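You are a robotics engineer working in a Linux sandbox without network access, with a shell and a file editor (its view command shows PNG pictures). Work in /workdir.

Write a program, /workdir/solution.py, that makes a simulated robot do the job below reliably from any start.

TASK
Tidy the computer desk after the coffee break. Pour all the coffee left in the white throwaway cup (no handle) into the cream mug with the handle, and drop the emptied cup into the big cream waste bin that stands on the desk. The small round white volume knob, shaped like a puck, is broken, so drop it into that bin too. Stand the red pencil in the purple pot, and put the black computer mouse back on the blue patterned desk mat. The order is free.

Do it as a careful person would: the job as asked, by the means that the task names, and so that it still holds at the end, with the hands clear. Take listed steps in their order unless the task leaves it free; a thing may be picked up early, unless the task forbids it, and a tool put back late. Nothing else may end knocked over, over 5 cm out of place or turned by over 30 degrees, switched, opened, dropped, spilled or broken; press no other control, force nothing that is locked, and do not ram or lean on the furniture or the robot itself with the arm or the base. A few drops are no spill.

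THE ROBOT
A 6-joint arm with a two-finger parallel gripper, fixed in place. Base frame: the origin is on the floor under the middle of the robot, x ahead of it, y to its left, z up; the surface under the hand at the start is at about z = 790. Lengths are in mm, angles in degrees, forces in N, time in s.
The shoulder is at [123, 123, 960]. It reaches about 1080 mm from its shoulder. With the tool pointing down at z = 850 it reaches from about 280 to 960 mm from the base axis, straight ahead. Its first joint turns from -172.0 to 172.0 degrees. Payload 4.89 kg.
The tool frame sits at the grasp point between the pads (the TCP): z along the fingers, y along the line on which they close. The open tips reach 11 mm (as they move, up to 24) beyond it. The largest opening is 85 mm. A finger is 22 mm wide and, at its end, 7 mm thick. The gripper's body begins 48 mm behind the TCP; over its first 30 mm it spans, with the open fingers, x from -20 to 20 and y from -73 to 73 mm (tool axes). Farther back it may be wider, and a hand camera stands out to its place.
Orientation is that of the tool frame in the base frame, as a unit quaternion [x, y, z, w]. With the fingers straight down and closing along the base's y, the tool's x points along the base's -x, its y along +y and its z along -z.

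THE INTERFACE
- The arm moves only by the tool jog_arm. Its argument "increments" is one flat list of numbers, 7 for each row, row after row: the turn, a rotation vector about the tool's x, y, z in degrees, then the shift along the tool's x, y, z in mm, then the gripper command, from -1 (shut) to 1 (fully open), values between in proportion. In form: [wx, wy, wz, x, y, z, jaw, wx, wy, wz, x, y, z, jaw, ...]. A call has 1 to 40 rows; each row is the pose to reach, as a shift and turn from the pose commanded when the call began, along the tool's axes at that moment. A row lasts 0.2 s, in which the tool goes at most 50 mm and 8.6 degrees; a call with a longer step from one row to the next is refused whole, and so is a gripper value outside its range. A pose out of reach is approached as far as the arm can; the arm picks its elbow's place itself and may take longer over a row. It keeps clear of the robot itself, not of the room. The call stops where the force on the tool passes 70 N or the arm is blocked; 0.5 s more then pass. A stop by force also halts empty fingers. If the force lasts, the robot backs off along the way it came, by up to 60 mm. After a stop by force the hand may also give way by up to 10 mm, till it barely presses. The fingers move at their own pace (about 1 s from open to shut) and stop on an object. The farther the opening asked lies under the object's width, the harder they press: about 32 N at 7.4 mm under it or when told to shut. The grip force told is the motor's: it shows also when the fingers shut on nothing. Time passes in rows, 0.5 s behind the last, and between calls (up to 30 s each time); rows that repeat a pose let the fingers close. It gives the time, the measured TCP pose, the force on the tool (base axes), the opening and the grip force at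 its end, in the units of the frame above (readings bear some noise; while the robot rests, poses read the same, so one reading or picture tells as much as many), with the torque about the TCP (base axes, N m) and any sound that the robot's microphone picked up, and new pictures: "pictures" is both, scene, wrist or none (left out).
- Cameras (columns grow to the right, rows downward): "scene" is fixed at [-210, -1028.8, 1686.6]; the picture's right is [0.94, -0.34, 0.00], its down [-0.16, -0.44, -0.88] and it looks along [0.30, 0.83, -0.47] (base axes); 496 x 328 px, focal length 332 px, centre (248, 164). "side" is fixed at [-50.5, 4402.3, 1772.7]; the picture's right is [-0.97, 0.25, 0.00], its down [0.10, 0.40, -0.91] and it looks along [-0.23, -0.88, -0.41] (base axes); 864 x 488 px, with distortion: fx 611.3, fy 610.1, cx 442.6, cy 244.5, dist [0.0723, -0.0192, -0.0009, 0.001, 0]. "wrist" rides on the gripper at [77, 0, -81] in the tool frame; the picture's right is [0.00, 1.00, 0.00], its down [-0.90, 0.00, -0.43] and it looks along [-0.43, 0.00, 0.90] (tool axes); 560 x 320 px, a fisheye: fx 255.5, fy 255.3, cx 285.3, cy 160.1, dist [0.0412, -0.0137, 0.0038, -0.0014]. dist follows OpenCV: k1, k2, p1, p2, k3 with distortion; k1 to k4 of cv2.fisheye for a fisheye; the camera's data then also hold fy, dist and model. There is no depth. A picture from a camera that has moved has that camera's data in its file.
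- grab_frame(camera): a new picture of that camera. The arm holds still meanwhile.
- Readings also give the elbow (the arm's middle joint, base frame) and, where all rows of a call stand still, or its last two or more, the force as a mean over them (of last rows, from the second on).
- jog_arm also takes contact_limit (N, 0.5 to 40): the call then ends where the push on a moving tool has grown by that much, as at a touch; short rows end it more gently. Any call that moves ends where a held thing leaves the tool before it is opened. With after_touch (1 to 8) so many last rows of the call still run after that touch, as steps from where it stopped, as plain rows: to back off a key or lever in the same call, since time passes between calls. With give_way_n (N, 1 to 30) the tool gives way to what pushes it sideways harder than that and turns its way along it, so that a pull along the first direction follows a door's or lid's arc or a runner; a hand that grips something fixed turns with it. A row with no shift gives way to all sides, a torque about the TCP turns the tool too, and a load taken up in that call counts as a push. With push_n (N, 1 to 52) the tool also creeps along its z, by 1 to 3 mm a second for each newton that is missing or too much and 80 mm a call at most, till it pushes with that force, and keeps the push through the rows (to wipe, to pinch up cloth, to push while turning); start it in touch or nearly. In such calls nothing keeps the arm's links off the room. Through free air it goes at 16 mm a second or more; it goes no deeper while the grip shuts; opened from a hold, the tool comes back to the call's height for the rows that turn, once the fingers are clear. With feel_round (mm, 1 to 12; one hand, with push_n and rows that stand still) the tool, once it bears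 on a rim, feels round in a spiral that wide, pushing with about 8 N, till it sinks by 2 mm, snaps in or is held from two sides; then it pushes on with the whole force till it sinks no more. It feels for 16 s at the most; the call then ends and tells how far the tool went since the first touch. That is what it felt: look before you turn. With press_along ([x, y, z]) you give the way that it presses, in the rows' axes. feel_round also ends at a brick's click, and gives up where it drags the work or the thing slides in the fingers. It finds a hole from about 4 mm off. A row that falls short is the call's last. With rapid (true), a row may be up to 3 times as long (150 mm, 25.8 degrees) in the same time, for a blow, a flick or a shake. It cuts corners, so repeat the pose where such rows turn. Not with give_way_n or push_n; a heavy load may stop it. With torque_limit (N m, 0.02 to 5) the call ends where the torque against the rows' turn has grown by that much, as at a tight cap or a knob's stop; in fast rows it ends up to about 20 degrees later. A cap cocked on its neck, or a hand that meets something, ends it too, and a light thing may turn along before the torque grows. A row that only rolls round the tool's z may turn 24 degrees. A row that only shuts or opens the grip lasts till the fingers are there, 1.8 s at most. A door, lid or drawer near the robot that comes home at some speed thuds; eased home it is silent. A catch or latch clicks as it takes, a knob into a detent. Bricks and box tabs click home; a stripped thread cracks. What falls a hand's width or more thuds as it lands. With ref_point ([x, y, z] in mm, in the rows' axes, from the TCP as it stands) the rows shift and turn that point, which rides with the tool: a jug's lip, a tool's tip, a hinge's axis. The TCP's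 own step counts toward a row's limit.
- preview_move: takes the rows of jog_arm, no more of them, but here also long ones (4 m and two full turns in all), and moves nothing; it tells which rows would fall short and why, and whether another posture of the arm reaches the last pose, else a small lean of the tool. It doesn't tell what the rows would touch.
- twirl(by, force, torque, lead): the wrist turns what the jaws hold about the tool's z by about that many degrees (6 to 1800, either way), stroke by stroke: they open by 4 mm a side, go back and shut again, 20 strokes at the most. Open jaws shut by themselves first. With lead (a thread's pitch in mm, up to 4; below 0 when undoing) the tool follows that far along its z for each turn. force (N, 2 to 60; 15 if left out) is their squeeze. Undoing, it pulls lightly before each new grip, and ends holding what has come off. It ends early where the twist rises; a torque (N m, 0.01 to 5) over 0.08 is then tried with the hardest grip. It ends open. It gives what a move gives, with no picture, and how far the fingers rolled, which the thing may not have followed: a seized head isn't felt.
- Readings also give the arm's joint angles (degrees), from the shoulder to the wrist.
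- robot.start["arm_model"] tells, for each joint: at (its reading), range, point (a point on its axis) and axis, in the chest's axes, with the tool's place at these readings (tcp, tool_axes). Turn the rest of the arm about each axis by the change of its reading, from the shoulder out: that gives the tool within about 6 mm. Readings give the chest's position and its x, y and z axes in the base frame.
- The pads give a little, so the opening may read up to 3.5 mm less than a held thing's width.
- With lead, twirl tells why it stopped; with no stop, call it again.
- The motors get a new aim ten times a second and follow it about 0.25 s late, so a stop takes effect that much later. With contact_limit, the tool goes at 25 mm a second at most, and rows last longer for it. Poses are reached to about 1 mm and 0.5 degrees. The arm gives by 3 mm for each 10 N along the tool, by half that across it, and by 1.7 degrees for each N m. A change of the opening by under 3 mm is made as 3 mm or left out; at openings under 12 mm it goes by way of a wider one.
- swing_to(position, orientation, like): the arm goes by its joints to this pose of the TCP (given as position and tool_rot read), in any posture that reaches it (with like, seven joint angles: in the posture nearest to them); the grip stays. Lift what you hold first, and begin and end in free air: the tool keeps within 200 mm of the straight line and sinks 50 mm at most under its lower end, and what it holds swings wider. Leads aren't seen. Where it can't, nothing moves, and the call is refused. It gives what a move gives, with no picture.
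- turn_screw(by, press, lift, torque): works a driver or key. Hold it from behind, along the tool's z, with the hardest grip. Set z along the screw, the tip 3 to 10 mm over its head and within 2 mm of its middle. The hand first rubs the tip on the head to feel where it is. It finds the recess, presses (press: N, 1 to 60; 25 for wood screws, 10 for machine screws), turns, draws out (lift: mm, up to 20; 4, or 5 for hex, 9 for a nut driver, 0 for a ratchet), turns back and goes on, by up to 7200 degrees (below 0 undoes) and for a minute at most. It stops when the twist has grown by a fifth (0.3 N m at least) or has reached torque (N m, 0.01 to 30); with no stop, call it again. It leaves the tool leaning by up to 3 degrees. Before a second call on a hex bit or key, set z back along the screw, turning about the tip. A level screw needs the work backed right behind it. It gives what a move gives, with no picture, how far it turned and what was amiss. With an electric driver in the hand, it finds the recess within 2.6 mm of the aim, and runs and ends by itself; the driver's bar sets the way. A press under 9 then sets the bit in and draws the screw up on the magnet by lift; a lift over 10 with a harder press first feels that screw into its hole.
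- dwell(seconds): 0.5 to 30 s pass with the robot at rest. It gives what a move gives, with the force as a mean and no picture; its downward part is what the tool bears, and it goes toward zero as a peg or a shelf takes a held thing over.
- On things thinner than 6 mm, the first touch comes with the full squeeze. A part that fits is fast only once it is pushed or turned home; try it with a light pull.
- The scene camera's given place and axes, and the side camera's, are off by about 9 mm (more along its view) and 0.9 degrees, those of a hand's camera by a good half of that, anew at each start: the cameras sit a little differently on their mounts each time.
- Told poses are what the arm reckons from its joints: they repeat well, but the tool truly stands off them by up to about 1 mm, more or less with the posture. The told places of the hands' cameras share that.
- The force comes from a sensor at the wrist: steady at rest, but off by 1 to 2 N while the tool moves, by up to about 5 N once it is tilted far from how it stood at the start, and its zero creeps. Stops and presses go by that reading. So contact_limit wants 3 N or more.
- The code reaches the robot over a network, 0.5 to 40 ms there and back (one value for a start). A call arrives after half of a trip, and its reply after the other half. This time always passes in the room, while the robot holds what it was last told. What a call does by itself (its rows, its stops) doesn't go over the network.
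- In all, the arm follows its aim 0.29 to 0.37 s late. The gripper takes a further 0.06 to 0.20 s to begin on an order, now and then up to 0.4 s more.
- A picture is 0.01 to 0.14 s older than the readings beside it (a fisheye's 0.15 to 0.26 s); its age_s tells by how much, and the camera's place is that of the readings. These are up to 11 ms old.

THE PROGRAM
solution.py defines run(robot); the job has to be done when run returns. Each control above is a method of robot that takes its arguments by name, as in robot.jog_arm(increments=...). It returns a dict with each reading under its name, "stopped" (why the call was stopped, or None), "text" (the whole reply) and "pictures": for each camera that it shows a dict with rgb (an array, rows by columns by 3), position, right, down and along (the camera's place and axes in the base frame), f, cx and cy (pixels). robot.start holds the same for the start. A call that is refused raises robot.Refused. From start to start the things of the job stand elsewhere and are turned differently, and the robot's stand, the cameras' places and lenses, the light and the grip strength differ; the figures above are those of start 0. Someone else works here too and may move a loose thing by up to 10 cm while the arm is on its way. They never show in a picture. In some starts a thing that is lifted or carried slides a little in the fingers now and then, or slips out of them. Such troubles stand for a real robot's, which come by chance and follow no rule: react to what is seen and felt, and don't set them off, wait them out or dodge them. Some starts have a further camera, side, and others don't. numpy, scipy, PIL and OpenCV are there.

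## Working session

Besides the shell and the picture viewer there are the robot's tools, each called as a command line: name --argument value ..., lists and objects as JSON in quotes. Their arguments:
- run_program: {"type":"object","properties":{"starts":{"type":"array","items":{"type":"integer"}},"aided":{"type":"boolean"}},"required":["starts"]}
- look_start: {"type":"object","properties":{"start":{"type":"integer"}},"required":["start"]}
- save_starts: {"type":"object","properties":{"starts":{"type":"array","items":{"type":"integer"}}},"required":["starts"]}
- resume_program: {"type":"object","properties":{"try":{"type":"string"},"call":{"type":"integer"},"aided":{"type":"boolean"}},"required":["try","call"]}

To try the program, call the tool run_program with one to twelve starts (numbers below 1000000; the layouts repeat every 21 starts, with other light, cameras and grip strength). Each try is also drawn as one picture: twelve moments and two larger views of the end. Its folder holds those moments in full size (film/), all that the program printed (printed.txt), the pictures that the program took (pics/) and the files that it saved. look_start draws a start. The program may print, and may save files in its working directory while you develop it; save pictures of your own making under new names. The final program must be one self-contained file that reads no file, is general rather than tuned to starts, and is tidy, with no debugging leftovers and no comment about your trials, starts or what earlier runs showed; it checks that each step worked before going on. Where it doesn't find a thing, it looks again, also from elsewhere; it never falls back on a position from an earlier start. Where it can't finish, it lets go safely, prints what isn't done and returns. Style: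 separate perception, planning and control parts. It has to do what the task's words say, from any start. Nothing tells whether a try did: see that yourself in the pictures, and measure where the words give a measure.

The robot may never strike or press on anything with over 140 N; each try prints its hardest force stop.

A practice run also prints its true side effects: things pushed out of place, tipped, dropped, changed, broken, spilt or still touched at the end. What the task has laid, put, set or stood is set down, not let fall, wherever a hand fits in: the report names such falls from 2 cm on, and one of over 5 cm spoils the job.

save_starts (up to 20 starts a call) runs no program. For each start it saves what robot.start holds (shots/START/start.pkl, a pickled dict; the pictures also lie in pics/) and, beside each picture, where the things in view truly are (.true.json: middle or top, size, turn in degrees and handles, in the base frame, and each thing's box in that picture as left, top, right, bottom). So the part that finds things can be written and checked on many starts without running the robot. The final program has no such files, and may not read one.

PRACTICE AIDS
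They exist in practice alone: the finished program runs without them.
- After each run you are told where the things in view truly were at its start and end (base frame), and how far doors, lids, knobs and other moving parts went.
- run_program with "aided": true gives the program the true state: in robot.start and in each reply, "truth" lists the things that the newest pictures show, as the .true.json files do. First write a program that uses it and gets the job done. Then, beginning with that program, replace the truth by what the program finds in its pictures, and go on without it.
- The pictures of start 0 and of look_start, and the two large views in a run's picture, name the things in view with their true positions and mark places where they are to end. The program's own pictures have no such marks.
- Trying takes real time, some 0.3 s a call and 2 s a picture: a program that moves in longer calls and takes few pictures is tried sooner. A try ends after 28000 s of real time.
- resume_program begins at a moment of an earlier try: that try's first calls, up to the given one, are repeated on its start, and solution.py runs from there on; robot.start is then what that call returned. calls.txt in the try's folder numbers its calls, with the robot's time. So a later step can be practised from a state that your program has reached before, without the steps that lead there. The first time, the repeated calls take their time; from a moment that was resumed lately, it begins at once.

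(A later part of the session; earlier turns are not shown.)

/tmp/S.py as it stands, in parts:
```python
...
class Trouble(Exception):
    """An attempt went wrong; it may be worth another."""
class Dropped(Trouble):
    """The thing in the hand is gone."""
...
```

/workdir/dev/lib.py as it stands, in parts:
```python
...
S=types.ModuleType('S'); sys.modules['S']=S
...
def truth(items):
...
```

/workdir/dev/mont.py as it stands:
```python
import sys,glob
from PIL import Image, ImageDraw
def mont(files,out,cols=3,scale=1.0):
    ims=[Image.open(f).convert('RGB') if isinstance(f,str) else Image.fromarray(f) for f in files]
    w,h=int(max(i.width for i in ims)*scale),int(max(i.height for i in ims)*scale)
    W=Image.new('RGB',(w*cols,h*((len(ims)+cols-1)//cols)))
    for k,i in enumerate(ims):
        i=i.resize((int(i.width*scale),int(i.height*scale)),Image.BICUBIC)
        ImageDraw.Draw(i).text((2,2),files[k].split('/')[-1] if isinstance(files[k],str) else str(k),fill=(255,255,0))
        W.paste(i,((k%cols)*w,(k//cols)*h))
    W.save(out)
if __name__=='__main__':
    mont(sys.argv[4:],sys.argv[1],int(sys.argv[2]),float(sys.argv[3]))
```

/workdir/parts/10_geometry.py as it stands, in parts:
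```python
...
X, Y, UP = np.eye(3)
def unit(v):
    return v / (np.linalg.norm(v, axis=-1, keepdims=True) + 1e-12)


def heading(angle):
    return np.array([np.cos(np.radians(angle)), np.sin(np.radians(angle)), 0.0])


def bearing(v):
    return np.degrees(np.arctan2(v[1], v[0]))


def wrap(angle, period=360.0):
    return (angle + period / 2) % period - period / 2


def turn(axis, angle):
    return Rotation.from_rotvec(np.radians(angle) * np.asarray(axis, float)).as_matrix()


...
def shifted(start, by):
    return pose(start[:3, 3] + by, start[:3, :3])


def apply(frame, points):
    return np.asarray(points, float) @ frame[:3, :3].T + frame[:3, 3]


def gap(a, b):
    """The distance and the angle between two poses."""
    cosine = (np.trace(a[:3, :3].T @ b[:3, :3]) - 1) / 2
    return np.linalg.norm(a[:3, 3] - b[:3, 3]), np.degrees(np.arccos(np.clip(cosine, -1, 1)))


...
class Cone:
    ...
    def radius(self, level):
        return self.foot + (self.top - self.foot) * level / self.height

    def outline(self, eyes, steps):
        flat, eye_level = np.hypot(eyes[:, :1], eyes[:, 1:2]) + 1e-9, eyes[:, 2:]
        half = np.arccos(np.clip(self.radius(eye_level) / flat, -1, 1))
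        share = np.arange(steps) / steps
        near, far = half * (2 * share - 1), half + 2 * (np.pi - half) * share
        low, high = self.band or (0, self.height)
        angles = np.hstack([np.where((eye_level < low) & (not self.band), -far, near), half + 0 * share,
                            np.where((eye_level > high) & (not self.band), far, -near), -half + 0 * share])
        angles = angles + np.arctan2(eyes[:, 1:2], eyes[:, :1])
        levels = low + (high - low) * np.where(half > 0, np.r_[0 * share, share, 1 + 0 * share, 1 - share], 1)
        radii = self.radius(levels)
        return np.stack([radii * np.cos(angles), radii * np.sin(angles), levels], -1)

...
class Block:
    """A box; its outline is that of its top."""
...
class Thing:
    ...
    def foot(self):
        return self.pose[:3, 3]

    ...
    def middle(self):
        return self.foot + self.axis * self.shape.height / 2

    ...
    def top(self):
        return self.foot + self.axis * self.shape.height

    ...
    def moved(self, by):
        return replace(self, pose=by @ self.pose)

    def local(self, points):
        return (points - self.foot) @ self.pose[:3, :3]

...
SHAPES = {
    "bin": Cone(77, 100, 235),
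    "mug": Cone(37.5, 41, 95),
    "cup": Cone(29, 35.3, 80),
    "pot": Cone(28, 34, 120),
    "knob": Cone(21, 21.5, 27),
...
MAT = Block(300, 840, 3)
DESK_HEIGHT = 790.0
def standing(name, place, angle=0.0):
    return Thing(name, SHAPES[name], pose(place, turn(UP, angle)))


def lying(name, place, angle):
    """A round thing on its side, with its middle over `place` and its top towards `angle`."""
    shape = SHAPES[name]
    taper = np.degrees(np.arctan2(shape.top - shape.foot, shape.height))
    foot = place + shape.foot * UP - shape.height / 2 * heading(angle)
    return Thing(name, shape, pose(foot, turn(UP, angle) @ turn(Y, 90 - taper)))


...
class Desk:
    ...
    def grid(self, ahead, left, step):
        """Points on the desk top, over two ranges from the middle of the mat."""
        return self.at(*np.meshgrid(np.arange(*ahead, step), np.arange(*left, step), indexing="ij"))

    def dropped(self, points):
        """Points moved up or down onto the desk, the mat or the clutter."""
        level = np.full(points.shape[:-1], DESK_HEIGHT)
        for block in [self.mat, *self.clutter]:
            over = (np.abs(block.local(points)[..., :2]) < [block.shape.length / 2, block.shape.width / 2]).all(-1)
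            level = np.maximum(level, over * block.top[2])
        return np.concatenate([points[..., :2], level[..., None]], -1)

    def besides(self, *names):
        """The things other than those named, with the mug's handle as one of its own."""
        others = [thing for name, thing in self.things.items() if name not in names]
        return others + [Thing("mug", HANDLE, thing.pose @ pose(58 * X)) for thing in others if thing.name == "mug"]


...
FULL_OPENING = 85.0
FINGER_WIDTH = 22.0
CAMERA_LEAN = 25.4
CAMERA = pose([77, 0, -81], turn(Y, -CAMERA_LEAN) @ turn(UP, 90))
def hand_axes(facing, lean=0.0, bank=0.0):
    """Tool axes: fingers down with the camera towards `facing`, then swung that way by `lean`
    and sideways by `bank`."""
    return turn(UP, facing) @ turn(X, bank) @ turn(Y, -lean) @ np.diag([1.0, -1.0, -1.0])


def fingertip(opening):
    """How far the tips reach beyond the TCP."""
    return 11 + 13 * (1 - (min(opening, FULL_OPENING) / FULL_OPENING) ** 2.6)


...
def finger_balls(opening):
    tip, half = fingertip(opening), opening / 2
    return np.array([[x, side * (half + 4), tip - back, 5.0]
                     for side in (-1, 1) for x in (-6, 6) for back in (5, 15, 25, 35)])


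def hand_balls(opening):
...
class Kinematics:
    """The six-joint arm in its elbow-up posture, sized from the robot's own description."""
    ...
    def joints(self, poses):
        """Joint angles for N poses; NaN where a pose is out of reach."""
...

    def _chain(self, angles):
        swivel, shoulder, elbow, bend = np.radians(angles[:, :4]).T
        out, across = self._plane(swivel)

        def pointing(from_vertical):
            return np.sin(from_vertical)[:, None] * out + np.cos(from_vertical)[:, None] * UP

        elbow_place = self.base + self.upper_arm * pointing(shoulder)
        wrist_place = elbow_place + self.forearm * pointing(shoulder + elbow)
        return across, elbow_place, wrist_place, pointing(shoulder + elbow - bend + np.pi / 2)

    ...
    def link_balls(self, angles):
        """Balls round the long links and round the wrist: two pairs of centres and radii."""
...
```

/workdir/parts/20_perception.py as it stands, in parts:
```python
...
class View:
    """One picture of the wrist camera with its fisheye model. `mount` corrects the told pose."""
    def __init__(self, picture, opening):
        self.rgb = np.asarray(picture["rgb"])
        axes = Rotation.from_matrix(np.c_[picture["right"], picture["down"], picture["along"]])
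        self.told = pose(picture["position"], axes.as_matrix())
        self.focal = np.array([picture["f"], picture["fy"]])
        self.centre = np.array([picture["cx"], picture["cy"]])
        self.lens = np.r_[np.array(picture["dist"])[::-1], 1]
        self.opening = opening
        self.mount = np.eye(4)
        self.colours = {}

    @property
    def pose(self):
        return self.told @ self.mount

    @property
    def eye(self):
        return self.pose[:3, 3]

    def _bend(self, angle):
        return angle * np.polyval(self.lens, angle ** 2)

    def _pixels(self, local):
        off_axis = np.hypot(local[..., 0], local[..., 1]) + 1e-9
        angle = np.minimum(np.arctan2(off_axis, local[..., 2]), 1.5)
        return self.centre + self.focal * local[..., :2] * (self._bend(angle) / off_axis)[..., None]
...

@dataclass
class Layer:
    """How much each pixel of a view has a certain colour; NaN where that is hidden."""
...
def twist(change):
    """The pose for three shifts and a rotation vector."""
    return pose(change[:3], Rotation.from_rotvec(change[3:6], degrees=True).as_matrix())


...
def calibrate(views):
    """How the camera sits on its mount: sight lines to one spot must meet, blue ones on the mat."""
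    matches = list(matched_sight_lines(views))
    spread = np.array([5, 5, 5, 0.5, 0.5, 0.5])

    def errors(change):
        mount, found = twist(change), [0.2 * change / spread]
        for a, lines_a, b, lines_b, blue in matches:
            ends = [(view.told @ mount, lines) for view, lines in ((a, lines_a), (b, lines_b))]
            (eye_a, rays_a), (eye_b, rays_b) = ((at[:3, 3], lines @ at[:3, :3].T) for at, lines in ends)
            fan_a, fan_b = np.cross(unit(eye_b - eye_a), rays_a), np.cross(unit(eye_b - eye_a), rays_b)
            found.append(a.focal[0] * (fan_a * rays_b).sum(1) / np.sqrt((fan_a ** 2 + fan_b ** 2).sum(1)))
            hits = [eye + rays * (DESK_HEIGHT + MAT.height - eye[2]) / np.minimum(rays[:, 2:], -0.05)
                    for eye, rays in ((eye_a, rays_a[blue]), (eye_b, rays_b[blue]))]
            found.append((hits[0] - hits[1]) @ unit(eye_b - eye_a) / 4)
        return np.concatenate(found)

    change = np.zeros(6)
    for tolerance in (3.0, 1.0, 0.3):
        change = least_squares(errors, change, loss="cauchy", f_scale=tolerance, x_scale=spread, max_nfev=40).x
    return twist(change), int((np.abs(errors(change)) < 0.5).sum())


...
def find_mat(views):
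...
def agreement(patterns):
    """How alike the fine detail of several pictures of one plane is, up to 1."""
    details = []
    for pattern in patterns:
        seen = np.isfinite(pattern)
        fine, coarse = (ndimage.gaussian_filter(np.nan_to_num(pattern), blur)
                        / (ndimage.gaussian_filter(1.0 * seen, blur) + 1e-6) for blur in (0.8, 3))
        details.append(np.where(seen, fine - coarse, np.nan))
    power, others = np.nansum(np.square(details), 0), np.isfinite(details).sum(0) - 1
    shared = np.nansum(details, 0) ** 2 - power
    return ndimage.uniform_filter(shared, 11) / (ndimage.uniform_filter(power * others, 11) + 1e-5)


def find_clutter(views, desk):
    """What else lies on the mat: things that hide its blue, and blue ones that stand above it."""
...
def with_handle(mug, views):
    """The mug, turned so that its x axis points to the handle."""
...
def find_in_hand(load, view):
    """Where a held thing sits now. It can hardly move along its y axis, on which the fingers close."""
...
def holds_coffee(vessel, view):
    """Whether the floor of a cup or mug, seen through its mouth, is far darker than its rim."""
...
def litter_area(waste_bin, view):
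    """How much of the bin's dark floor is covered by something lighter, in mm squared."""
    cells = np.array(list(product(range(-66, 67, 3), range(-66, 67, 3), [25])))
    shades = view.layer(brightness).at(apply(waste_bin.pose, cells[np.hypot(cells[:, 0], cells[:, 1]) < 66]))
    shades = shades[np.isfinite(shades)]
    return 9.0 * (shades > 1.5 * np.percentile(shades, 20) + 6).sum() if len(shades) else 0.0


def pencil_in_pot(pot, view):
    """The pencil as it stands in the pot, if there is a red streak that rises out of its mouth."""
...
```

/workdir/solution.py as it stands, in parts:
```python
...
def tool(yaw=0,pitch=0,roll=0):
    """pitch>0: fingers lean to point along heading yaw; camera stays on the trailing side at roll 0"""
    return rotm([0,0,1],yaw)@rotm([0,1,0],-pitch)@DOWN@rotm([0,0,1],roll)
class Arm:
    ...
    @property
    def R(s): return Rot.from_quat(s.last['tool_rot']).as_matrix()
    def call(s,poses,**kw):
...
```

```bash
cd /workdir; cat > parts/30_planning.py <<'E'


# --------------------------------------------------------------------------------------------------
# Planning
# --------------------------------------------------------------------------------------------------

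TRAVEL_HEIGHT = 190.0
POUR_TILT = 116.0
COMFORT = 30.0


@dataclass(frozen=True)
class Hand:
    """The fingers' opening and what they hold; the load's pose is in the tool frame."""
    opening: float = FULL_OPENING
    load: Thing = None

    @cached_property
    def end_balls(self):
        """Balls round the fingers and the load: the parts that are meant to come near the desk."""
        balls = finger_balls(self.opening)
        if self.load:
            own = self.load.shape.balls
            balls = np.r_[balls, np.c_[apply(self.load.pose, own[:, :3]), own[:, 3]]]
        return balls

    def depth(self, axes):
        """How far below the TCP the fingers and the load reach."""
        return (self.end_balls[:, 3] - self.end_balls[:, :3] @ axes[2]).max()

    def placing(self, load_pose):
        """The tool pose that puts the load in a given pose."""
        return load_pose @ np.linalg.inv(self.load.pose)


def line(*stations, step=15.0):
    """Poses along straight lines through the stations."""
    path = [stations[0]]
    for a, b in zip(stations, stations[1:]):
        distance, angle = gap(a, b)
        shares = np.linspace(0, 1, int(max(distance / step, angle / 5)) + 2)[1:]
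        turns = Slerp([0, 1], Rotation.from_matrix([a[:3, :3], b[:3, :3]]))(shares).as_matrix()
        path += [pose(a[:3, 3] + share * (b[:3, 3] - a[:3, 3]), axes) for share, axes in zip(shares, turns)]
    return np.array(path)


@dataclass
class Option:
    """One way of doing something: tool poses from free air inwards, and a price for being awkward."""
    stations: list
    price: float = 0.0


class Planner:
    """Chooses tool poses and paths that the arm can reach and that keep it clear of the room."""

    def __init__(self, kinematics, desk):
        self.arm, self.desk = kinematics, desk

    def zone(self, ahead, left, height):
        shape = Block(ahead[1] - ahead[0], left[1] - left[0], height)
        return Thing("zone", shape, self.desk.mat.pose @ pose([np.mean(ahead), np.mean(left), 0]))

    @cached_property
    def furniture(self):
        """Room that is left to the screen, the shelf, the computer and the side table."""
        back, end = MAT.length / 2, MAT.width / 2
        return [self.zone((back + 105, 900), (-1500, 1500), 600), self.zone((back - 40, 900), (end + 20, 1500), 1200),
                self.zone((back - 20, 900), (-1500, -840), 550), self.zone((-900, 900), (-1500, -900), 330)]

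    @cached_property
    def back_strip(self):
        """The strip behind the mat, on which speakers and other low things stand here and there."""
        return self.zone((MAT.length / 2 + 10, 900), (-1500, 1500), 130)

    def clearance(self, poses, hand, touching=()):
        """The room to spare in each pose; below 0 where it is blocked or out of reach."""
        angles = self.arm.joints(poses)
        reachable = self.arm.comfortable(angles)
        (links, link_radii), (wrists, wrist_radii) = self.arm.link_balls(np.nan_to_num(angles))
        body, ends = hand_balls(hand.opening), hand.end_balls
        carried = np.r_[body, ends][:, :3] @ poses[:, :3, :3].transpose(0, 2, 1) + poses[:, None, :3, 3]
        centres = np.concatenate([links, wrists, carried], 1)
        radii = np.r_[link_radii + 12, wrist_radii + 12, body[:, 3] + 4, ends[:, 3]]
        ignored = (*touching, hand.load and hand.load.name)
        obstacles = [*self.desk.besides(*ignored), *self.desk.clutter, *self.furniture]
        room = [(obstacle.distance(centres) - radii).min(1) for obstacle in obstacles]
        room.append(2 * (centres[..., 2] - radii - self.desk.mat.top[2])[:, :-len(ends)].min(1))
        room.append(np.maximum(20 + 0.25 * (self.back_strip.distance(centres) - radii).min(1), 1))
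        to_links = np.linalg.norm(carried[:, :, None] - links[:, None], axis=-1) - link_radii
        room.append((to_links.min(2) - radii[-carried.shape[1]:] - 8).min(1))
        return np.where(reachable, np.min(room, 0), -np.inf)

    def choose(self, options, hand, touching=(), step=25.0):
        """The options that are clear, the best first. The cheapest are examined first."""
        ranked = []
        for option in sorted(options, key=lambda option: option.price):
            if len(ranked) >= 6 and COMFORT - option.price < sorted(merit for merit, _ in ranked)[-3]:
                break
            if self.clearance(np.array(option.stations), hand, touching).min() > 0:
                room = self.clearance(line(*option.stations, step=step), hand, touching)
                if room.min() > 0:
                    ranked.append((np.minimum(room, COMFORT) @ softmin(room) - option.price, option))
        return [option for _, option in sorted(ranked, key=lambda pair: -pair[0])]

    def aloft(self, at, hand, height=TRAVEL_HEIGHT):
        """A pose raised, if need be, until the fingers and the load are that high above the desk."""
        return shifted(at, UP * max(DESK_HEIGHT + height + hand.depth(at[:3, :3]) - at[2, 3], 0))

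    def swing(self, start, goal):
        """The path on which all joints turn evenly; None if an end is out of reach."""
        ends = self.arm.joints(np.array([start, goal]))
        if np.isnan(ends).any():
            return None
        return self.arm.poses(np.linspace(*ends, int(np.abs(ends[1] - ends[0]).max() / 1.5) + 2))

    def routes(self, start, goal, hand):
        lowest = TRAVEL_HEIGHT if "bin" in self.desk.things else SHAPES["bin"].height + 45
        facing = np.mean([bearing(at[:3, 0]) % 360 for at in (start, goal)])
        hubs = [pose(self.desk.at(-120, left), hand_axes(angle, 10)) for left in (-100, 150) for angle in (facing, 180)]
        for hub, height in product([None, *hubs], lowest + np.array([0, 50, 100, 150])):
            stops = [self.aloft(at, hand, height) for at in (start, hub, goal) if at is not None]
            swings = [self.swing(a, b) for a, b in zip(stops, stops[1:])]
            if all(swing is not None for swing in swings):
                over = np.concatenate(swings)
                if min(at[2, 3] - hand.depth(at[:3, :3]) for at in over[::4]) > DESK_HEIGHT + lowest - 35:
                    yield np.concatenate([line(start, stops[0]), over, line(stops[-1], goal)])

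    def is_free(self, path, hand, margin=15.0):
        """Whether a path keeps a margin, which may shrink towards an end that is in a tight place."""
        room = self.clearance(path, hand)
        needed = [np.clip(room[end], -20, margin) - 3 + 0.1 * np.linalg.norm(path[:, :3, 3] - path[end, :3, 3], axis=1)
                  for end in (0, -1)]
        return (room > np.minimum(np.minimum(*needed), margin)).all()

    def route(self, start, goal, hand):
        """A free path up, over and down; None if there is none."""
        return next((path for path in self.routes(start, goal, hand) if self.is_free(path, hand)), None)

    def turning(self, start, goal):
        """A small price for how far the joints have to turn."""
        ends = self.arm.joints(np.array([start, goal]))
        return 0.03 * np.nan_to_num(np.abs(ends[1] - ends[0]).max(), nan=360)

    def viewpoints(self, start, target, distance, hand, slant=0.0, facing=None, above_centre=11.0):
        """Poses from which the camera sees a point, along a line `slant` degrees off the vertical."""
        sight = turn(Y, above_centre - CAMERA_LEAN) @ UP
        options = []
        for angle, off, farther in product(range(0, 360, 15), (0, -15, 15), (0, 50)):
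            axes = hand_axes(angle, CAMERA_LEAN - above_centre + slant + off)
            at = pose(target - axes @ ((distance + farther) * sight + CAMERA[:3, 3]), axes)
            price = self.turning(start, at) if facing is None else 0.3 * abs(wrap(angle - facing))
            options.append(Option([at], price + 0.4 * abs(off) + 0.15 * farther))
        return self.choose(options, hand)

    def with_exits(self, at, before, hand, price):
        """A way in from above, and others that come in aslant from the free side."""
        above = self.aloft(before, hand)
        inwards = unit((self.desk.at(-100, 0) - at[:3, 3]) * [1, 1, 0])
        return [Option([shifted(above, aside * inwards), before, at], price + 0.05 * aside) for aside in (0, 70)]

    def top_grasps(self, start, thing, hand):
        """Grasps from above, across the thing's narrow way."""
        if thing.name == "mouse" or not thing.upright:
            along = bearing(thing.pose[:3, 0] if thing.name == "mouse" else thing.axis)
            facings = [(along + back + off, abs(off)) for back in (0, 180) for off in (0, -8, 8)]
        else:
            facings = [(angle, 0) for angle in range(0, 360, 15)]
        floor, options = self.desk.dropped(thing.middle)[2], []
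        for (facing, askew), lean, bank in product(facings, (0, -14, 14, -28, 28), (0, -10, 10)):
            axes = hand_axes(facing, lean, bank)
            tips = max(hand.depth(axes), Hand(2 * thing.shape.girth).depth(axes))
            at = pose(np.r_[thing.middle[:2], max(floor + tips + 2.5, thing.middle[2] - 2, thing.top[2] - 22)], axes)
            price = 0.25 * abs(lean) + 0.9 * abs(bank) + 0.7 * askew + self.turning(start, at)
            options += self.with_exits(at, shifted(at, 60 * UP), hand, price)
        return self.choose(options, hand, [thing.name])

    def side_grasps(self, cup, mug, hand):
        """Grasps for pouring: from the side, with the camera looking into the cup."""
        options = []
        for facing, lean in product(range(0, 360, 10), (62, 52)):
            axes = hand_axes(facing, lean)
            at = pose(cup.foot + 52 * UP - 3 * heading(facing), axes)
            price = 0.04 * abs(wrap(facing - bearing(mug.foot - cup.foot))) + 0.6 * (62 - lean)
            options += self.with_exits(at, shifted(at, -60 * axes[:, 2]), hand, price)
        return self.choose(options, hand, ["cup"])

    def pencil_grasps(self, start, pencil, hand):
        """Slanting grasps near one end, so that the hand can hold the pencil upright afterwards."""
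        floor, options = self.desk.dropped(pencil.middle), []
        for way, lean in product((pencil.axis, -pencil.axis), (50, 40, 30)):
            axes = hand_axes(bearing(way), lean)
            corner = floor - 54 * way + 0.5 * UP
            at = pose(corner - axes @ [-FINGER_WIDTH / 2, 0, fingertip(2 * pencil.shape.girth)], axes)
            options += self.with_exits(at, shifted(at, 45 * UP), hand, 0.4 * (50 - lean) + self.turning(start, at))
        return self.choose(options, hand, ["pencil"])

    def pouring(self, mug, hand, facing, tilts):
        """Tool poses that tip the held cup about its lip, which stays over the mug's mouth."""
        shape, poses = hand.load.shape, []
        for tilt in tilts:
            height = 10 + min(shape.height + 5, 27 / np.tan(np.radians(min(tilt + 4, 90))))
            lip = pose(mug.top - 12 * heading(facing) + height * UP, turn(UP, facing) @ turn(Y, tilt))
            poses.append(hand.placing(lip @ pose([-shape.top, 0, -shape.height])))
        return poses

    def carry_upright(self, start, goal):
        height = max(start[2, 3], goal[2, 3]) + 30
        return line(start, *(shifted(at, (height - at[2, 3]) * UP) for at in (start, goal)), goal)

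    def pour_facing(self, start, mug, hand):
        """The direction in which to pour; None if there is no room for it."""
        now, options = bearing((start @ hand.load.pose)[:3, 0]), []
        for off in range(-150, 151, 10):
            poses = self.pouring(mug, hand, now + off, np.linspace(0, POUR_TILT + 10, 10))
            options.append(Option([*self.carry_upright(start, poses[0])[4::4], *poses], 0.1 * abs(off)))
        for option in self.choose(options, hand, ["mug"]):
            return bearing((option.stations[-10] @ hand.load.pose)[:3, 0])
        return None

    def drops(self, start, waste_bin, hand):
        """Ways of holding the load inside the bin's mouth."""
        options = []
        for facing, lean in product(range(0, 360, 15), (0, 15, 30, 45)):
            axes = hand_axes(facing, lean)
            at = pose(waste_bin.top - 20 * UP - axes @ hand.load.middle, axes)
            above = self.aloft(at, hand, waste_bin.shape.height + 45)
            options.append(Option([above, at], 0.1 * abs(lean - 15) + self.turning(start, at)))
        return self.choose(options, replace(hand, opening=FULL_OPENING))

    def insertion(self, pot, hand, facing, height, short=0.0):
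        """The tool pose with the held pencil upright, its tip that high above the pot's foot."""
        tip = pose(pot.foot + height * UP + short * heading(facing), hand_axes(facing))
        return hand.placing(tip @ pose(-hand.load.shape.height * UP))

    def insertions(self, start, pot, hand):
        """Ways into the pot. They begin short of it, where the camera sees all of it."""
        options = []
        for facing in range(0, 360, 10):
            stations = [self.insertion(pot, hand, facing, height, short)
                        for height, short in ((TRAVEL_HEIGHT, 80), (pot.shape.height + 25, 0), (5, 0))]
            options.append(Option([*stations, self.withdrawal(stations[-1])], self.turning(start, stations[0])))
        return self.choose(options, Hand(30), ["pencil"])

    @staticmethod
    def withdrawal(at):
        return shifted(at, -70 * at[:3, 2] + 15 * UP)

    def set_downs(self, start, hand, grasp):
        """Ways of putting the load on a free part of the mat, as it rested when taken at `grasp`."""
        rested = hand.load.moved(grasp)
        outline = apply(rested.pose, rested.shape.balls[:, :3]) - self.desk.dropped(rested.middle)
        spots = self.desk.dropped(self.desk.grid((-120, 121), (-390, 391), 10)).reshape(-1, 3)
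        square = bearing(self.desk.mat.pose[:3, 0]) - bearing(rested.pose[:3, 0])
        options = []
        for angle in square + np.arange(0, 360, 45):
            centres = spots[:, None] + outline @ turn(UP, angle).T
            room = [obstacle.distance(centres) for obstacle in self.desk.besides(rested.name) + self.desk.clutter]
            room.append(([MAT.length / 2, MAT.width / 2] - np.abs(self.desk.mat.local(centres)[..., :2])).min(-1))
            room = (np.min(room, 0) - rested.shape.balls[:, 3]).min(1)
            prices = (0.02 * np.linalg.norm(spots - rested.middle, axis=1) - np.minimum(room, COMFORT)
                      + COMFORT + 0.05 * abs(wrap(angle - square, 180)))
            for k in [k for k in np.argsort(prices) if room[k] > 12][:200:8]:
                at = pose(spots[k], turn(UP, angle)) @ shifted(grasp, -self.desk.dropped(rested.middle))
                options += self.with_exits(at, shifted(at, 30 * UP), hand, prices[k] + self.turning(start, at))
        return self.choose(options, replace(hand, opening=min(hand.opening + 25, FULL_OPENING)))


def softmin(room):
    """Weights that stress the tightest poses."""
    weights = np.exp(-(room - room.min()) / 8)
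    return weights / weights.sum()
E
cat > parts/40_control.py <<'E'


# --------------------------------------------------------------------------------------------------
# Control
# --------------------------------------------------------------------------------------------------

# Paces: the most that a row may shift and turn the tool.
BRISK, LADEN, GENTLE, TIPPING, FEELING = (40, 7.5), (28, 5.5), (12, 3), (8, 2), (1.5, 1)
ROWS_PER_CALL = 40


def paced(path, pace):
    """A path cut into rows, which start and end softly."""
    steps = np.array([gap(a, b) for a, b in zip(path, path[1:])])
    effort = np.r_[0, np.cumsum((steps / pace).max(1) + 1e-6)]
    count = int(effort[-1] + 3)
    speeds = np.minimum(np.minimum(np.arange(1, count + 1), np.arange(count, 0, -1)) / 3, 1)
    marks = np.minimum(np.cumsum(speeds) / speeds.sum(), 1) * effort[-1]
    places = np.array([np.interp(marks, effort, path[:, k, 3]) for k in range(3)]).T
    turns = Slerp(effort, Rotation.from_matrix(path[:, :3, :3]))(marks).as_matrix()
    return [pose(place, axes) for place, axes in zip(places, turns)]


class Arm:
    """Moves the tool along paths, works the fingers and takes pictures, and notices what goes wrong."""

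    def __init__(self, robot):
        self.robot, self.reading = robot, robot.start
        self.order = FULL_OPENING
        self.load = None
        self.mount = np.eye(4)

    @property
    def pose(self):
        return pose(self.reading["position"], Rotation.from_quat(self.reading["tool_rot"]).as_matrix())

    @property
    def hand(self):
        return Hand(min(self.reading["width"], FULL_OPENING), self.load)

    @property
    def gripping(self):
        return self.reading["width"] > max(self.order + 1, 3) and self.reading["grip_force"] > 2

    def _call(self, rows, **options):
        to_tool, jaw, numbers = np.linalg.inv(self.pose), 2 * self.order / FULL_OPENING - 1, []
        for row in to_tool @ np.array(rows):
            numbers += [*Rotation.from_matrix(row[:3, :3]).as_rotvec(degrees=True), *row[:3, 3], jaw]
        try:
            self.reading = self.robot.jog_arm(increments=[float(number) for number in numbers], **options)
        except self.robot.Refused as refusal:
            raise Trouble(f"a move was refused ({refusal})") from refusal

    def follow(self, path, pace=BRISK, touch=None):
        """Follows a path. With `touch`, it stops at a push of that many newtons and says so."""
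        rows = paced(path, pace) + [path[-1]] * 2
        options = {"contact_limit": touch} if touch else {}
        for part in np.array_split(np.array(rows), -(-len(rows) // ROWS_PER_CALL)):
            self._call(part, **options)
            stopped = self.reading["stopped"]
            if self.load and not self.gripping:
                name, self.load = self.load.name, None
                raise Dropped(f"the {name} slipped out of the fingers")
            if stopped and touch and "blocked" not in stopped:
                return True
            distance, angle = gap(self.pose, part[-1])
            if stopped or distance > 6 or angle > 3:
                raise Trouble(f"the arm stopped short ({stopped or 'at a limit of its own'})")
        return False

    def straight(self, goal, pace=GENTLE, touch=None):
        return self.follow(line(self.pose, goal), pace, touch)

    def set_fingers(self, opening):
        self.order = opening
        self._call([self.pose])
        for _ in range(3):
            before = self.reading["width"]
            if abs(before - opening) < 1:
                break
            self._call([self.pose] * 2)
            if abs(self.reading["width"] - before) < 0.5:
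                break

    def release(self, opening=FULL_OPENING):
        self.load = None
        self.set_fingers(opening)

    def view(self, pictures=None):
        view = View((pictures or self.robot.grab_frame(camera="wrist")["pictures"])["wrist"], self.hand.opening)
        view.mount = self.mount
        return view
E
cat > parts/50_job.py <<'E'


# --------------------------------------------------------------------------------------------------
# The job
# --------------------------------------------------------------------------------------------------

ATTEMPTS = 4
SURVEY = [((0, 250), 180), ((0, 120), 270), ((0, -130), 180), ((0, -450), 90), ((0, -480), 180)]
SQUEEZES = {"cup": 58.0}


class Job:
    def __init__(self, robot):
        self.arm = Arm(robot)
        self.kinematics = Kinematics(robot.start)
        self.first_view = self.arm.view(robot.start["pictures"])
        self.desk = self.plan = self.grasp = None
        self.poured = False
        self.litter = 0.0

    # Looking

    def go(self, options):
        """Goes to the first station of the best option that there is a way to."""
        hand = self.arm.hand
        for option in options[:8]:
            path = self.plan.route(self.arm.pose, option.stations[0], hand)
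            if path is not None:
                self.arm.follow(path, LADEN if hand.load else BRISK)
                return option.stations
        raise Trouble("there is no free way")

    def look_at(self, target, distance, **how):
        self.go(self.plan.viewpoints(self.arm.pose, target, distance, self.arm.hand, **how))
        return self.arm.view()

    def sweep(self):
        """Pictures of the whole desk."""
        return [self.look_at(self.desk.at(*spot), 430, facing=facing) for spot, facing in SURVEY]

    def find_desk(self):
        start, views = self.arm.pose, [self.first_view]
        mat = find_mat(views)
        for angle in (-45, 45):
            if mat is None:
                self.arm.straight(pose(start[:3, 3], turn(UP, angle) @ start[:3, :3]), BRISK)
                views.append(self.arm.view())
                mat = find_mat(views)
        if mat is None:
            raise Trouble("the desk mat is not to be seen")
        self.desk = Desk(mat)
        self.plan = Planner(self.kinematics, self.desk)

    def survey(self):
        self.find_desk()
        views = [self.first_view, *self.sweep()]
        self.arm.mount = calibrate(views)
        for view in views:
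            view.mount = self.arm.mount
        self.desk.mat = find_mat(views) or self.desk.mat
        for name in SHAPES:
            self.note(name, views)
        if "bin" not in self.desk.things:
            self.search("bin")
        self.desk.clutter = find_clutter(views, self.desk)

    def note(self, name, views, toppled=False):
        """Finds a thing in these views and remembers where it is."""
        held = [self.arm.load.moved(self.arm.pose)] if self.arm.load else []
        thing = find(name, views, self.desk, held, toppled)
        if thing and name == "mug":
            last = self.desk.things.get(name)
            thing = standing(name, thing.foot, bearing(last.pose[:3, 0])) if last else with_handle(thing, views)
        if thing:
            self.desk.things[name] = thing
        return thing

    def search(self, name):
        """Looks for a thing round its last place, and then all over the desk from other sides."""
        last = self.desk.things.get(name)
        if last:
            slant = 45 if name == "bin" else 15
            views = [self.look_at(last.middle, 330 + last.shape.height / 2, slant=slant)]
            if self.note(name, views) or self.note(name, views, toppled=name in ("knob", "cup")):
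                return self.desk.things[name]
        self.desk.things.pop(name, None)
        views = self.sweep()
        if self.note(name, views) or self.note(name, views, toppled=name in ("knob", "cup")):
            return self.desk.things[name]
        if last:
            self.desk.things[name] = last
        raise Trouble(f"the {name} is not to be seen")

    def known(self, name):
        return self.desk.things.get(name) or self.search(name)

    def check_load(self, view):
        """Follows the held thing if it has slid in the fingers."""
        self.arm.load = (find_in_hand(self.arm.load.moved(self.arm.pose), view)
                         or self.arm.load.moved(self.arm.pose)).moved(np.linalg.inv(self.arm.pose))

    # Taking and leaving things

    def grasps(self, thing, hand):
        if thing.name == "pencil":
            return self.plan.pencil_grasps(self.arm.pose, thing, hand)
        if thing.name == "cup" and not self.poured:
            if not thing.upright:
                raise Trouble("the cup has fallen over")
            return self.plan.side_grasps(thing, self.known("mug"), hand)
        return self.plan.top_grasps(self.arm.pose, thing, hand)

    def close_in(self, name):
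        """Brings the open fingers round a thing, looking again at each station. Gives the stations,
        or None if the thing turns out to be elsewhere; the hand is then back in free air."""
        thing = self.known(name)
        self.arm.set_fingers(min(2 * thing.shape.girth + 24, FULL_OPENING))
        stations = self.go(self.grasps(thing, self.arm.hand))
        for reached, slack in enumerate((15, 12, 0.08 * self.arm.order + 1)):
            bumped = reached > 0 and self.arm.straight(
                shifted(stations[reached], 5 * UP * (name == "pencil")), touch=8 if reached == 2 else None)
            seen = self.note(name, [self.arm.view()])
            move = displacement(thing, seen) if seen else None
            if bumped or move is None or gap(move @ stations[-1], stations[-1])[0] > slack or gap(move, np.eye(4))[1] > 12:
                self.arm.follow(line(self.arm.pose, *stations[:reached + 1][::-1]), LADEN)
                if seen is None:
                    self.search(name)
                return None
            stations, thing = [move @ station for station in stations], seen
        return stations

    def take(self, name):
        """Picks a thing up, unless it is in the hand already, and lifts it a little."""
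        if self.arm.load:
            return
        stations = next(filter(None, (self.close_in(name) for _ in range(5))), None)
        if stations is None:
            raise Trouble(f"the hand did not get round the {name}")
        thing = self.desk.things[name]
        self.arm.straight(stations[-1], FEELING, touch=4)
        self.arm.set_fingers(SQUEEZES.get(name, 0.0))
        if not self.arm.gripping or abs(self.arm.hand.opening - 2 * thing.shape.girth) > 9:
            self.arm.release(min(2 * thing.shape.girth + 24, FULL_OPENING))
            self.arm.follow(line(self.arm.pose, *stations[1::-1]), GENTLE)
            raise Trouble(f"the fingers missed the {name}")
        self.grasp = self.arm.pose
        self.arm.load = as_held(thing, self.grasp)
        self.exit = stations[:2]
        self.arm.straight(shifted(self.grasp, 35 * UP))

    def set_down(self):
        """Puts the load on a free part of the mat, feeling for the touch, and clears the hand."""
        load = self.arm.load
        above, before, at = self.go(self.plan.set_downs(self.arm.pose, self.arm.hand, self.grasp))
        if self.arm.straight(before, touch=6) or not self.arm.straight(shifted(at, -15 * UP), FEELING, touch=4):
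            raise Trouble(f"the {load.name} did not meet the mat where it should")
        self.desk.things[load.name] = load.moved(at)
        self.arm.release(min(self.arm.hand.opening + 25, FULL_OPENING))
        self.arm.follow(line(self.arm.pose, shifted(before, 30 * UP), above), LADEN)

    def throw_away(self, name):
        self.take(name)
        waste_bin = self.search("bin")
        above, inside = self.go(self.plan.drops(self.arm.pose, waste_bin, self.arm.hand))
        if self.arm.straight(inside, touch=8):
            raise Trouble(f"the {name} met something on its way into the bin")
        self.arm.release()
        self.arm.straight(above, LADEN)
        del self.desk.things[name]
        before, self.litter = self.litter, litter_area(waste_bin, self.look_at(waste_bin.top, 190))
        if self.litter < before + 400 and self.note(name, self.sweep(), toppled=True):
            raise Trouble(f"the {name} missed the bin")

    # The steps

    def bin_knob(self):
        self.throw_away("knob")

    def pour_coffee(self):
        self.take("cup")
        view = self.arm.view()
        self.check_load(view)
        self.note("mug", [view])
        facing = self.plan.pour_facing(self.arm.pose, self.known("mug"), self.arm.hand)
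        if facing is None:
            raise Trouble("there is no room for pouring")

        def tipping(*tilts):
            return self.plan.pouring(self.desk.things["mug"], self.arm.hand, facing, tilts)

        self.arm.follow(self.plan.carry_upright(self.arm.pose, tipping(0)[0]), GENTLE)
        for low, high in ((0, 25), (25, 45), (45, 70), (70, POUR_TILT)):
            self.arm.follow(line(self.arm.pose, *tipping(*np.linspace(low, high, 12))), TIPPING)
            if high < POUR_TILT:
                view = self.arm.view()
                self.check_load(view)
                self.note("mug", [view])
        self.arm.follow(line(*[self.arm.pose] * 8), TIPPING)
        self.arm.follow(line(self.arm.pose, *tipping(*np.linspace(POUR_TILT, 30, 20))), LADEN)
        print("COFFEE", holds_coffee(self.arm.load.moved(self.arm.pose), self.arm.view()))
        self.poured = True

    def bin_cup(self):
        if not self.poured:
            raise Trouble("the cup is not empty")
        self.throw_away("cup")

    def stand_pencil(self):
        self.take("pencil")
        self.check_load(self.arm.view())
        stations = self.go(self.plan.insertions(self.arm.pose, self.known("pot"), self.arm.hand))
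        facing = bearing((stations[0] @ self.arm.load.pose)[:3, 0])

        def tip_at(height):
            return self.plan.insertion(self.desk.things["pot"], self.arm.hand, facing, height)

        for _ in range(2):
            view = self.arm.view()
            self.check_load(view)
            self.note("pot", [view])
            self.arm.straight(tip_at(SHAPES["pot"].height + 25))
        if self.arm.straight(tip_at(25), touch=4):
            raise Trouble("the pencil met something on its way into the pot")
        self.arm.straight(tip_at(-8), FEELING, touch=3.5)
        self.arm.release(30)
        self.arm.straight(self.plan.withdrawal(self.arm.pose))
        del self.desk.things["pencil"]
        pot = self.desk.things["pot"]
        print("PENCIL", pencil_in_pot(pot, self.look_at(pot.top, 220, slant=35)))

    def return_mouse(self):
        self.take("mouse")
        self.set_down()
        print("MOUSE", self.note("mouse", [self.arm.view()]))

    def recover(self):
        pass

    def attempt(self, step):
        for _ in range(ATTEMPTS):
            try:
                step()
                return True
            except Trouble as trouble:
                print(f"Trouble: {trouble}.")
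                self.recover()
        return False

    def do(self):
        self.survey()
        for step in (self.bin_knob, self.pour_coffee, self.bin_cup, self.stand_pencil, self.return_mouse):
            self.attempt(step)


def run(robot):
    Job(robot).do()
E
python3 - <<'E'
s=open('/workdir/parts/10_geometry.py').read()
s=s.replace('''    def outline(self, eyes, steps):
        flat, eye_level''','''    @property
    def girth(self):
        return self.radius(0.6 * self.height)

    def outline(self, eyes, steps):
        flat, eye_level''')
s=s.replace('''    def outline(self, eyes, steps):
        half = np.array([self.length, self.width, self.height]) / 2
        eyes = eyes''','''    @property
    def girth(self):
        return self.width / 2

    def outline(self, eyes, steps):
        half = np.array([self.length, self.width, self.height]) / 2
        eyes = eyes''')
s=s.replace('''@dataclass
class Desk:''','''def displacement(before, after):
    """The shift and the turn about the vertical that took a resting thing to where it is now."""
    angle = 0.0
    if before.name == "mouse" or not before.upright:
        column = 0 if before.name == "mouse" else 2
        angle = wrap(bearing(after.pose[:3, column]) - bearing(before.pose[:3, column]), 180)
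    return pose(after.middle, turn(UP, angle)) @ pose(-before.middle)


def as_held(thing, grasp):
    """A resting thing in the tool frame: centred by the fingers, and with its y axis along theirs."""
    facing = bearing(np.cross(UP, grasp[:3, 1]))
    if thing.name == "pencil":
        thing = lying("pencil", thing.middle - thing.shape.foot * UP, facing)
    elif thing.upright:
        thing = standing(thing.name, thing.foot, facing)
    held = thing.moved(np.linalg.inv(grasp))
    return held.moved(pose(-held.middle[1] * Y))


@dataclass
class Desk:''')
s=s.replace('''    def _chain(self, angles):''','''    def comfortable(self, angles):
        """Whether joint angles keep clear of their limits, of a stretched elbow and of a locked wrist."""
        low, high = self.limits[:, 0] + 6, self.limits[:, 1] - 6
        low[2], low[4], high[4] = 15, 12, 166
        folded = (angles[:, 3] > 140) & (angles[:, 4] > 145)
        return ((angles > low) & (angles < high)).all(1) & ~folded

    def _chain(self, angles):''')
open('/workdir/parts/10_geometry.py','w').write(s)
s=open('/workdir/parts/20_perception.py').read()
s=s.replace("    return twist(change), int((np.abs(errors(change)) < 0.5).sum())","    return twist(change)")
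open('/workdir/parts/20_perception.py','w').write(s)
E
cat > dev/hook.py <<'E'


# ======== DEV HOOK ========
import pickle as _pickle, signal as _signal, time as _time, traceback as _tb, sys as _sys
_TN={'mixing cup':'cup','mug':'mug','volume knob':'knob','pencil':'pencil','printed pot':'pot','computer mouse':'mouse','cream waste bin':'bin','desk mat':'mat'}
_K={}; _LOG=[]; _T0=_time.time(); _J=[None]
def _upd(r):
    for t in r.get('truth',[]):
        n=_TN.get(t['name'])
        if n:
            c=np.array(t.get('centre',t.get('top')),float)
            if n=='mug': c=c-19*heading(t['yaw'])
            o=_K.get(n); job=_J[0]; held=job and job.arm.load and job.arm.load.name==n
            if held:
                rel=apply(np.linalg.inv(job.arm.pose),c)
                print(f"      held {n}: true-believed in tool {np.round(rel-job.arm.load.middle,1)} tilt {t.get('tilt',0)} believed {np.degrees(np.arccos((job.arm.pose@job.arm.load.pose)[2,2])):.0f}")
            elif o is not None and np.linalg.norm(c-o['c'])>3: print(f"      TRUE {n} moved by {np.round(c-o['c'])} tilt {t.get('tilt',0)}")
            _K[n]=dict(t,c=c)
class _Robot:
    def __init__(s,r): s.r=r; s.start=r.start; s.Refused=r.Refused; s.n=0; _LOG.append(r.start); _upd(r.start)
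    def jog_arm(s,**k):
        if _time.time()-_T0>2400: raise SystemError('watchdog')
        r=s.r.jog_arm(**k); _LOG.append(r); s.n+=1
        if r['stopped'] or r.get('heard'): print(f"   #{s.n} t{r['time_s']} {np.round(r['position'])} w{r['width']} g{r['grip_force']} F{r['wrist_force']} STOP {r['stopped']} {r.get('heard') or ''}")
        return r
    def grab_frame(s,**k):
        r=s.r.grab_frame(**k); s.n+=1; job=_J[0]
        r['dev']=dict(n=s.n,pose=job.arm.pose,mount=job.arm.mount,load=job.arm.load and (job.arm.load.name,job.arm.load.pose),things={n:t.pose for n,t in job.desk.things.items()} if job.desk else {},mat=job.desk and job.desk.mat.pose,caller=[f.name for f in _tb.extract_stack()[-7:-2]])
        _LOG.append(r); _upd(r); return r
    def __getattr__(s,a): return getattr(s.r,a)
_find=find
def find(name,views,*a,**k):
    t0=_time.time(); th=_find(name,views,*a,**k); t=_K.get(name)
    e='' if not(th and t) else f"err {np.round((th.middle-t['c'])[:2],1)}"
    if th is None or not t or len(views)>1 or np.linalg.norm((th.middle-t['c'])[:2])>(9 if name in('pencil','bin') else 4) or _VERBOSE:
        print(f"   find {name} #{len(_LOG)-1} {len(views)}v -> {th and np.round(th.middle)} {e} {_time.time()-t0:.1f}s")
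    return th
_VERBOSE=False
def _wrap(cls,name,show=False):
    f=getattr(cls,name)
    def g(self,*a,**k):
        t0=_time.time()
        if cls is Job: print(f"{name}{a if a and isinstance(a[0],str) else ''} #{len(_LOG)-1} t{self.arm.reading['time_s']} real {_time.time()-_T0:.0f}")
        r=f(self,*a,**k)
        if show: print(f"   {name} -> {r if not isinstance(r,list) else len(r)} {_time.time()-t0:.1f}s")
        return r
    setattr(cls,name,g)
for _n in ('survey','take','search','set_down','throw_away','pour_coffee','stand_pencil','recover'): _wrap(Job,_n)
def run(robot):
    def alarm(*a): raise SystemError('watchdog')
    try: _signal.signal(_signal.SIGALRM,alarm); _signal.alarm(2700)
    except Exception as e: print('no alarm',e)
    job=Job(_Robot(robot)); _J[0]=job
    try: MAIN(job)
    except Exception: _tb.print_exc(file=_sys.stdout)
    finally:
        print('end t',job.arm.reading['time_s'],'calls',len(_LOG),'real',round(_time.time()-_T0))
        _pickle.dump(_LOG,open('log.pkl','wb'))
def MAIN(job): job.do()
E
cat > dev/build.py <<'E'
import glob,sys
s=''.join(open(f).read() for f in sorted(glob.glob('/workdir/parts/*.py')))
if len(sys.argv)>1:
    s+=open('/workdir/dev/hook.py').read()
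    for f in sys.argv[2:]: s+=open(f).read()
compile(s,'solution.py','exec'); open('/workdir/solution.py','w').write(s); print(len(s.splitlines()),'lines')
E
cat > dev/t5.py <<'E'
# offline planning of the whole job on true layouts
from lib import *
def layout(k):
    s=pickle.load(open(f'/workdir/shots/{k}/start.pkl','rb')); T={}
    for j in (k,k+21):
      for c in ('wrist','scene','side'):
        try: T={**truth(json.load(open(f'/workdir/shots/{j}/pics/000_{c}.true.json'))['things']),**T}
        except FileNotFoundError: pass
    D=S.Desk(S.Thing('mat',S.MAT,S.pose([*T['mat']['c'][:2],790],S.turn(S.UP,S.wrap(T['mat']['yaw'],90)))))
    for n in S.SHAPES:
        if n not in T:
            if n=='bin':
                v=S.View(s['pictures']['wrist'],85); th=S.find('bin',[v],D)
                if th: D.things[n]=th
                else: D.things[n]=S.standing('bin',D.at(-20,-700)); print('   no bin')
            else: print('   missing',n)
            continue
        p=D.dropped(T[n]['c'])
        D.things[n]=S.lying(n,p,T[n]['yaw']) if n=='pencil' else S.standing(n,p,T[n]['yaw'])
    D.clutter=[S.Thing('clutter',S.Block(88,446,28),D.mat.pose@S.pose([104,-96,3])),S.Thing('clutter',S.Block(74,254,12),D.mat.pose@S.pose([-100,-180,3]))]
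    return s,D
def desc(P,at,hand,touch=()):
    q=P.arm.joints(at[None])[0]; z=at[:3,2]; f=S.bearing(np.cross(S.UP,at[:3,1]))
    return f"f{f%360:.0f} l{np.degrees(np.arcsin(z@S.heading(f))):.0f} b{np.degrees(np.arcsin(at[2,1])):.0f} c{P.clearance(at[None],hand,touch)[0]:.0f}"
def whole(s,D,quiet=False):
    P=S.Planner(S.Kinematics(s),D); cur=S.pose(s['position'],S.Rotation.from_quat(s['tool_rot']).as_matrix()); out=[]; t0=time.time()
    def go(tag,opts,hand,touch=(),show=True):
        nonlocal cur
        for i,o in enumerate(opts[:8]):
            p=P.route(cur,o.stations[0],hand)
            if p is not None:
                if show or i: out.append(f"{tag}{'*'*i} {desc(P,o.stations[-1],hand,touch)}")
                cur=o.stations[0]; return o.stations
        out.append(f'{tag} FAIL({len(opts)})'); raise StopIteration
    try:
        things=D.things; D.things={}
        for spot,f in S.SURVEY: go('look',P.viewpoints(cur,D.at(*spot),430,S.Hand(),facing=f),S.Hand(),show=False)
        D.things=things
        def take(n,fn):
            nonlocal cur
            th=D.things[n]; h=S.Hand(min(2*th.shape.girth+24,85)); st=go(n,fn(th,h),h,[n]); cur=S.shifted(st[-1],35*S.UP)
            return S.Hand(2*th.shape.girth,S.as_held(th,st[-1])),st[-1]
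        def drop(n,h):
            b=D.things['bin']; go('lookbin',P.viewpoints(cur,b.middle,447,h,slant=45),h,show=False); go('drop',P.drops(cur,b,h),h); del D.things[n]
            go('lookin',P.viewpoints(cur,b.top,190,S.Hand()),S.Hand(),show=False)
        h,g=take('knob',lambda th,h:P.top_grasps(cur,th,h)); drop('knob',h)
        h,g=take('cup',lambda th,h:P.side_grasps(th,D.things['mug'],h)); f=P.pour_facing(cur,D.things['mug'],h); out.append(f'pour {f and round(f%360)}')
        if f is None: out.append('FAIL'); raise StopIteration
        cur=P.pouring(D.things['mug'],h,f,[30])[0]; drop('cup',h)
        h,g=take('pencil',lambda th,h:P.pencil_grasps(cur,th,h)); st=go('ins',P.insertions(cur,D.things['pot'],h),h); cur=st[-1]; del D.things['pencil']
        go('lookpot',P.viewpoints(cur,D.things['pot'].top,220,S.Hand(30),slant=35),S.Hand(30),show=False)
        h,g=take('mouse',lambda th,h:P.top_grasps(cur,th,h)); st=go('set',P.set_downs(cur,h,g),h); out.append(str(np.round(D.mat.local(h.load.moved(st[-1]).middle))))
    except StopIteration: pass
    return ' | '.join(out)+f' {time.time()-t0:.0f}s'
if __name__=='__main__':
  for k in map(int,sys.argv[1:]):
    s,D=layout(k); b=np.round(D.mat.local(D.things['bin'].foot))[:2]; print(k,b,whole(s,D),flush=True)
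E
cd dev; timeout 550 python3 t5.py 0 1 2 3
```

```text
0 [ -72. -732.] knob f180 l0 b0 c46 | drop f315 l15 b0 c46 | cup f340 l52 b0 c38 | pour 300 | drop f285 l15 b0 c39 | pencil f273 l40 b0 c44 | ins f160 l-50 b0 c16 | mouse f340 l0 b0 c31 | set f3 l0 b0 c31 | [ -10. -360.   22.] 2s
1 [  33. -704.] knob f195 l0 b0 c45 | drop f330 l15 b0 c46 | cup f50 l62 b0 c33 | pour 50 | drop f330 l15 b0 c39 | pencil f270 l40 b0 c35 | ins f150 l-50 b0 c16 | mouse f170 l-14 b0 c28 | set f180 l-14 b0 c31 | [ -10. -360.   22.] 2s
2 [ -94. -561.] knob f195 l0 b0 c45 | drop f120 l15 b0 c46 | cup f340 l52 b0 c46 | pour 290 | drop f120 l15 b0 c39 | pencil f270 l50 b0 c36 | ins f310 l-40 b0 c7 | mouse FAIL(0) 2s
3 [ -18. -742.] knob f180 l0 b0 c46 | drop f315 l15 b0 c46 | cup f50 l62 b0 c32 | pour 50 | drop f315 l15 b0 c39 | pencil f270 l50 b0 c35 | ins f310 l-40 b0 c7 | mouse f167 l0 b0 c18 | set FAIL(6) 4s
```

```bash
cd /workdir/dev; cat > t6.py <<'E'
from t5 import *
def parts(P,at,hand,touch=()):
    poses=at[None]; a=P.arm.joints(poses)
    if np.isnan(a).any(): return 'nan'
    (l,lr),(w,wr)=P.arm.link_balls(a); b,e=S.hand_balls(hand.opening),hand.end_balls
    c=np.r_[l[0],w[0],S.apply(at,np.r_[b,e][:,:3])]; r=np.r_[lr+12,wr+12,b[:,3]+4,e[:,3]]; nm=['link']*len(lr)+['wrist']*6+['body']*len(b)+['end']*len(e)
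    res=[]
    for i,o in enumerate([*P.desk.besides(*touch),*P.desk.clutter,*P.furniture,P.back_strip]):
        d=o.distance(c)-r; res.append((round(d.min()),o.name+str(i),nm[d.argmin()]+str(d.argmin())))
    return sorted(res)[:3],np.round(a[0]).tolist(),bool(P.arm.comfortable(a)[0])
if __name__=='__main__':
    s,D=layout(2); P=S.Planner(S.Kinematics(s),D); h=S.Hand()
    c=D.things['cup']
    for f in (280,290,300,310,320,340,0,50):
        at=S.pose(c.foot+52*S.UP,S.hand_axes(f,62)); print(f,round(P.clearance(S.line(S.shifted(at,-60*at[:3,2]),at),h,['cup']).min()),parts(P,at,h,['cup']))
    m=D.things['mouse']
    for f in (170,350):
      for l in (-42,-28,-14,0,14,28,42):
        for b in (-10,0,10):
            at=S.pose([*m.foot[:2],811],S.hand_axes(f,l,b)); cl=P.clearance(at[None],h,['mouse'])[0]
            if cl>-15: print(f,l,b,round(cl),parts(P,at,h,['mouse']),[round(P.clearance(S.shifted(at,z*S.UP)[None],h,['mouse'])[0],0) for z in (60,120,180)])
E
python3 t6.py
```

```text
280 -17 ([(19, 'pot2', 'body36'), (59, 'pencil4', 'body25'), (66, 'clutter7', 'body33')], [34.0, 32.0, 109.0, 103.0, 144.0, -46.0], True)
290 -17 ([(28, 'pot2', 'body36'), (60, 'pencil4', 'body25'), (67, 'clutter8', 'end51')], [35.0, 30.0, 116.0, 120.0, 148.0, -60.0], True)Traceback (most recent call last):
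  File "/workdir/dev/t6.py", line 15, in <module>
    at=S.pose(c.foot+52*S.UP,S.hand_axes(f,62)); print(f,round(P.clearance(S.line(S.shifted(at,-60*at[:3,2]),at),h,['cup']).min()),parts(P,at,h,['cup']))
                                                         ~~~~~^^^^^^^^^^^^^^^^^^^^^^^^^^^^^^^^^^^^^^^^^^^^^^^^^^^^^^^^^^^^^^^^^^^^
OverflowError: cannot convert float infinity to integer
```

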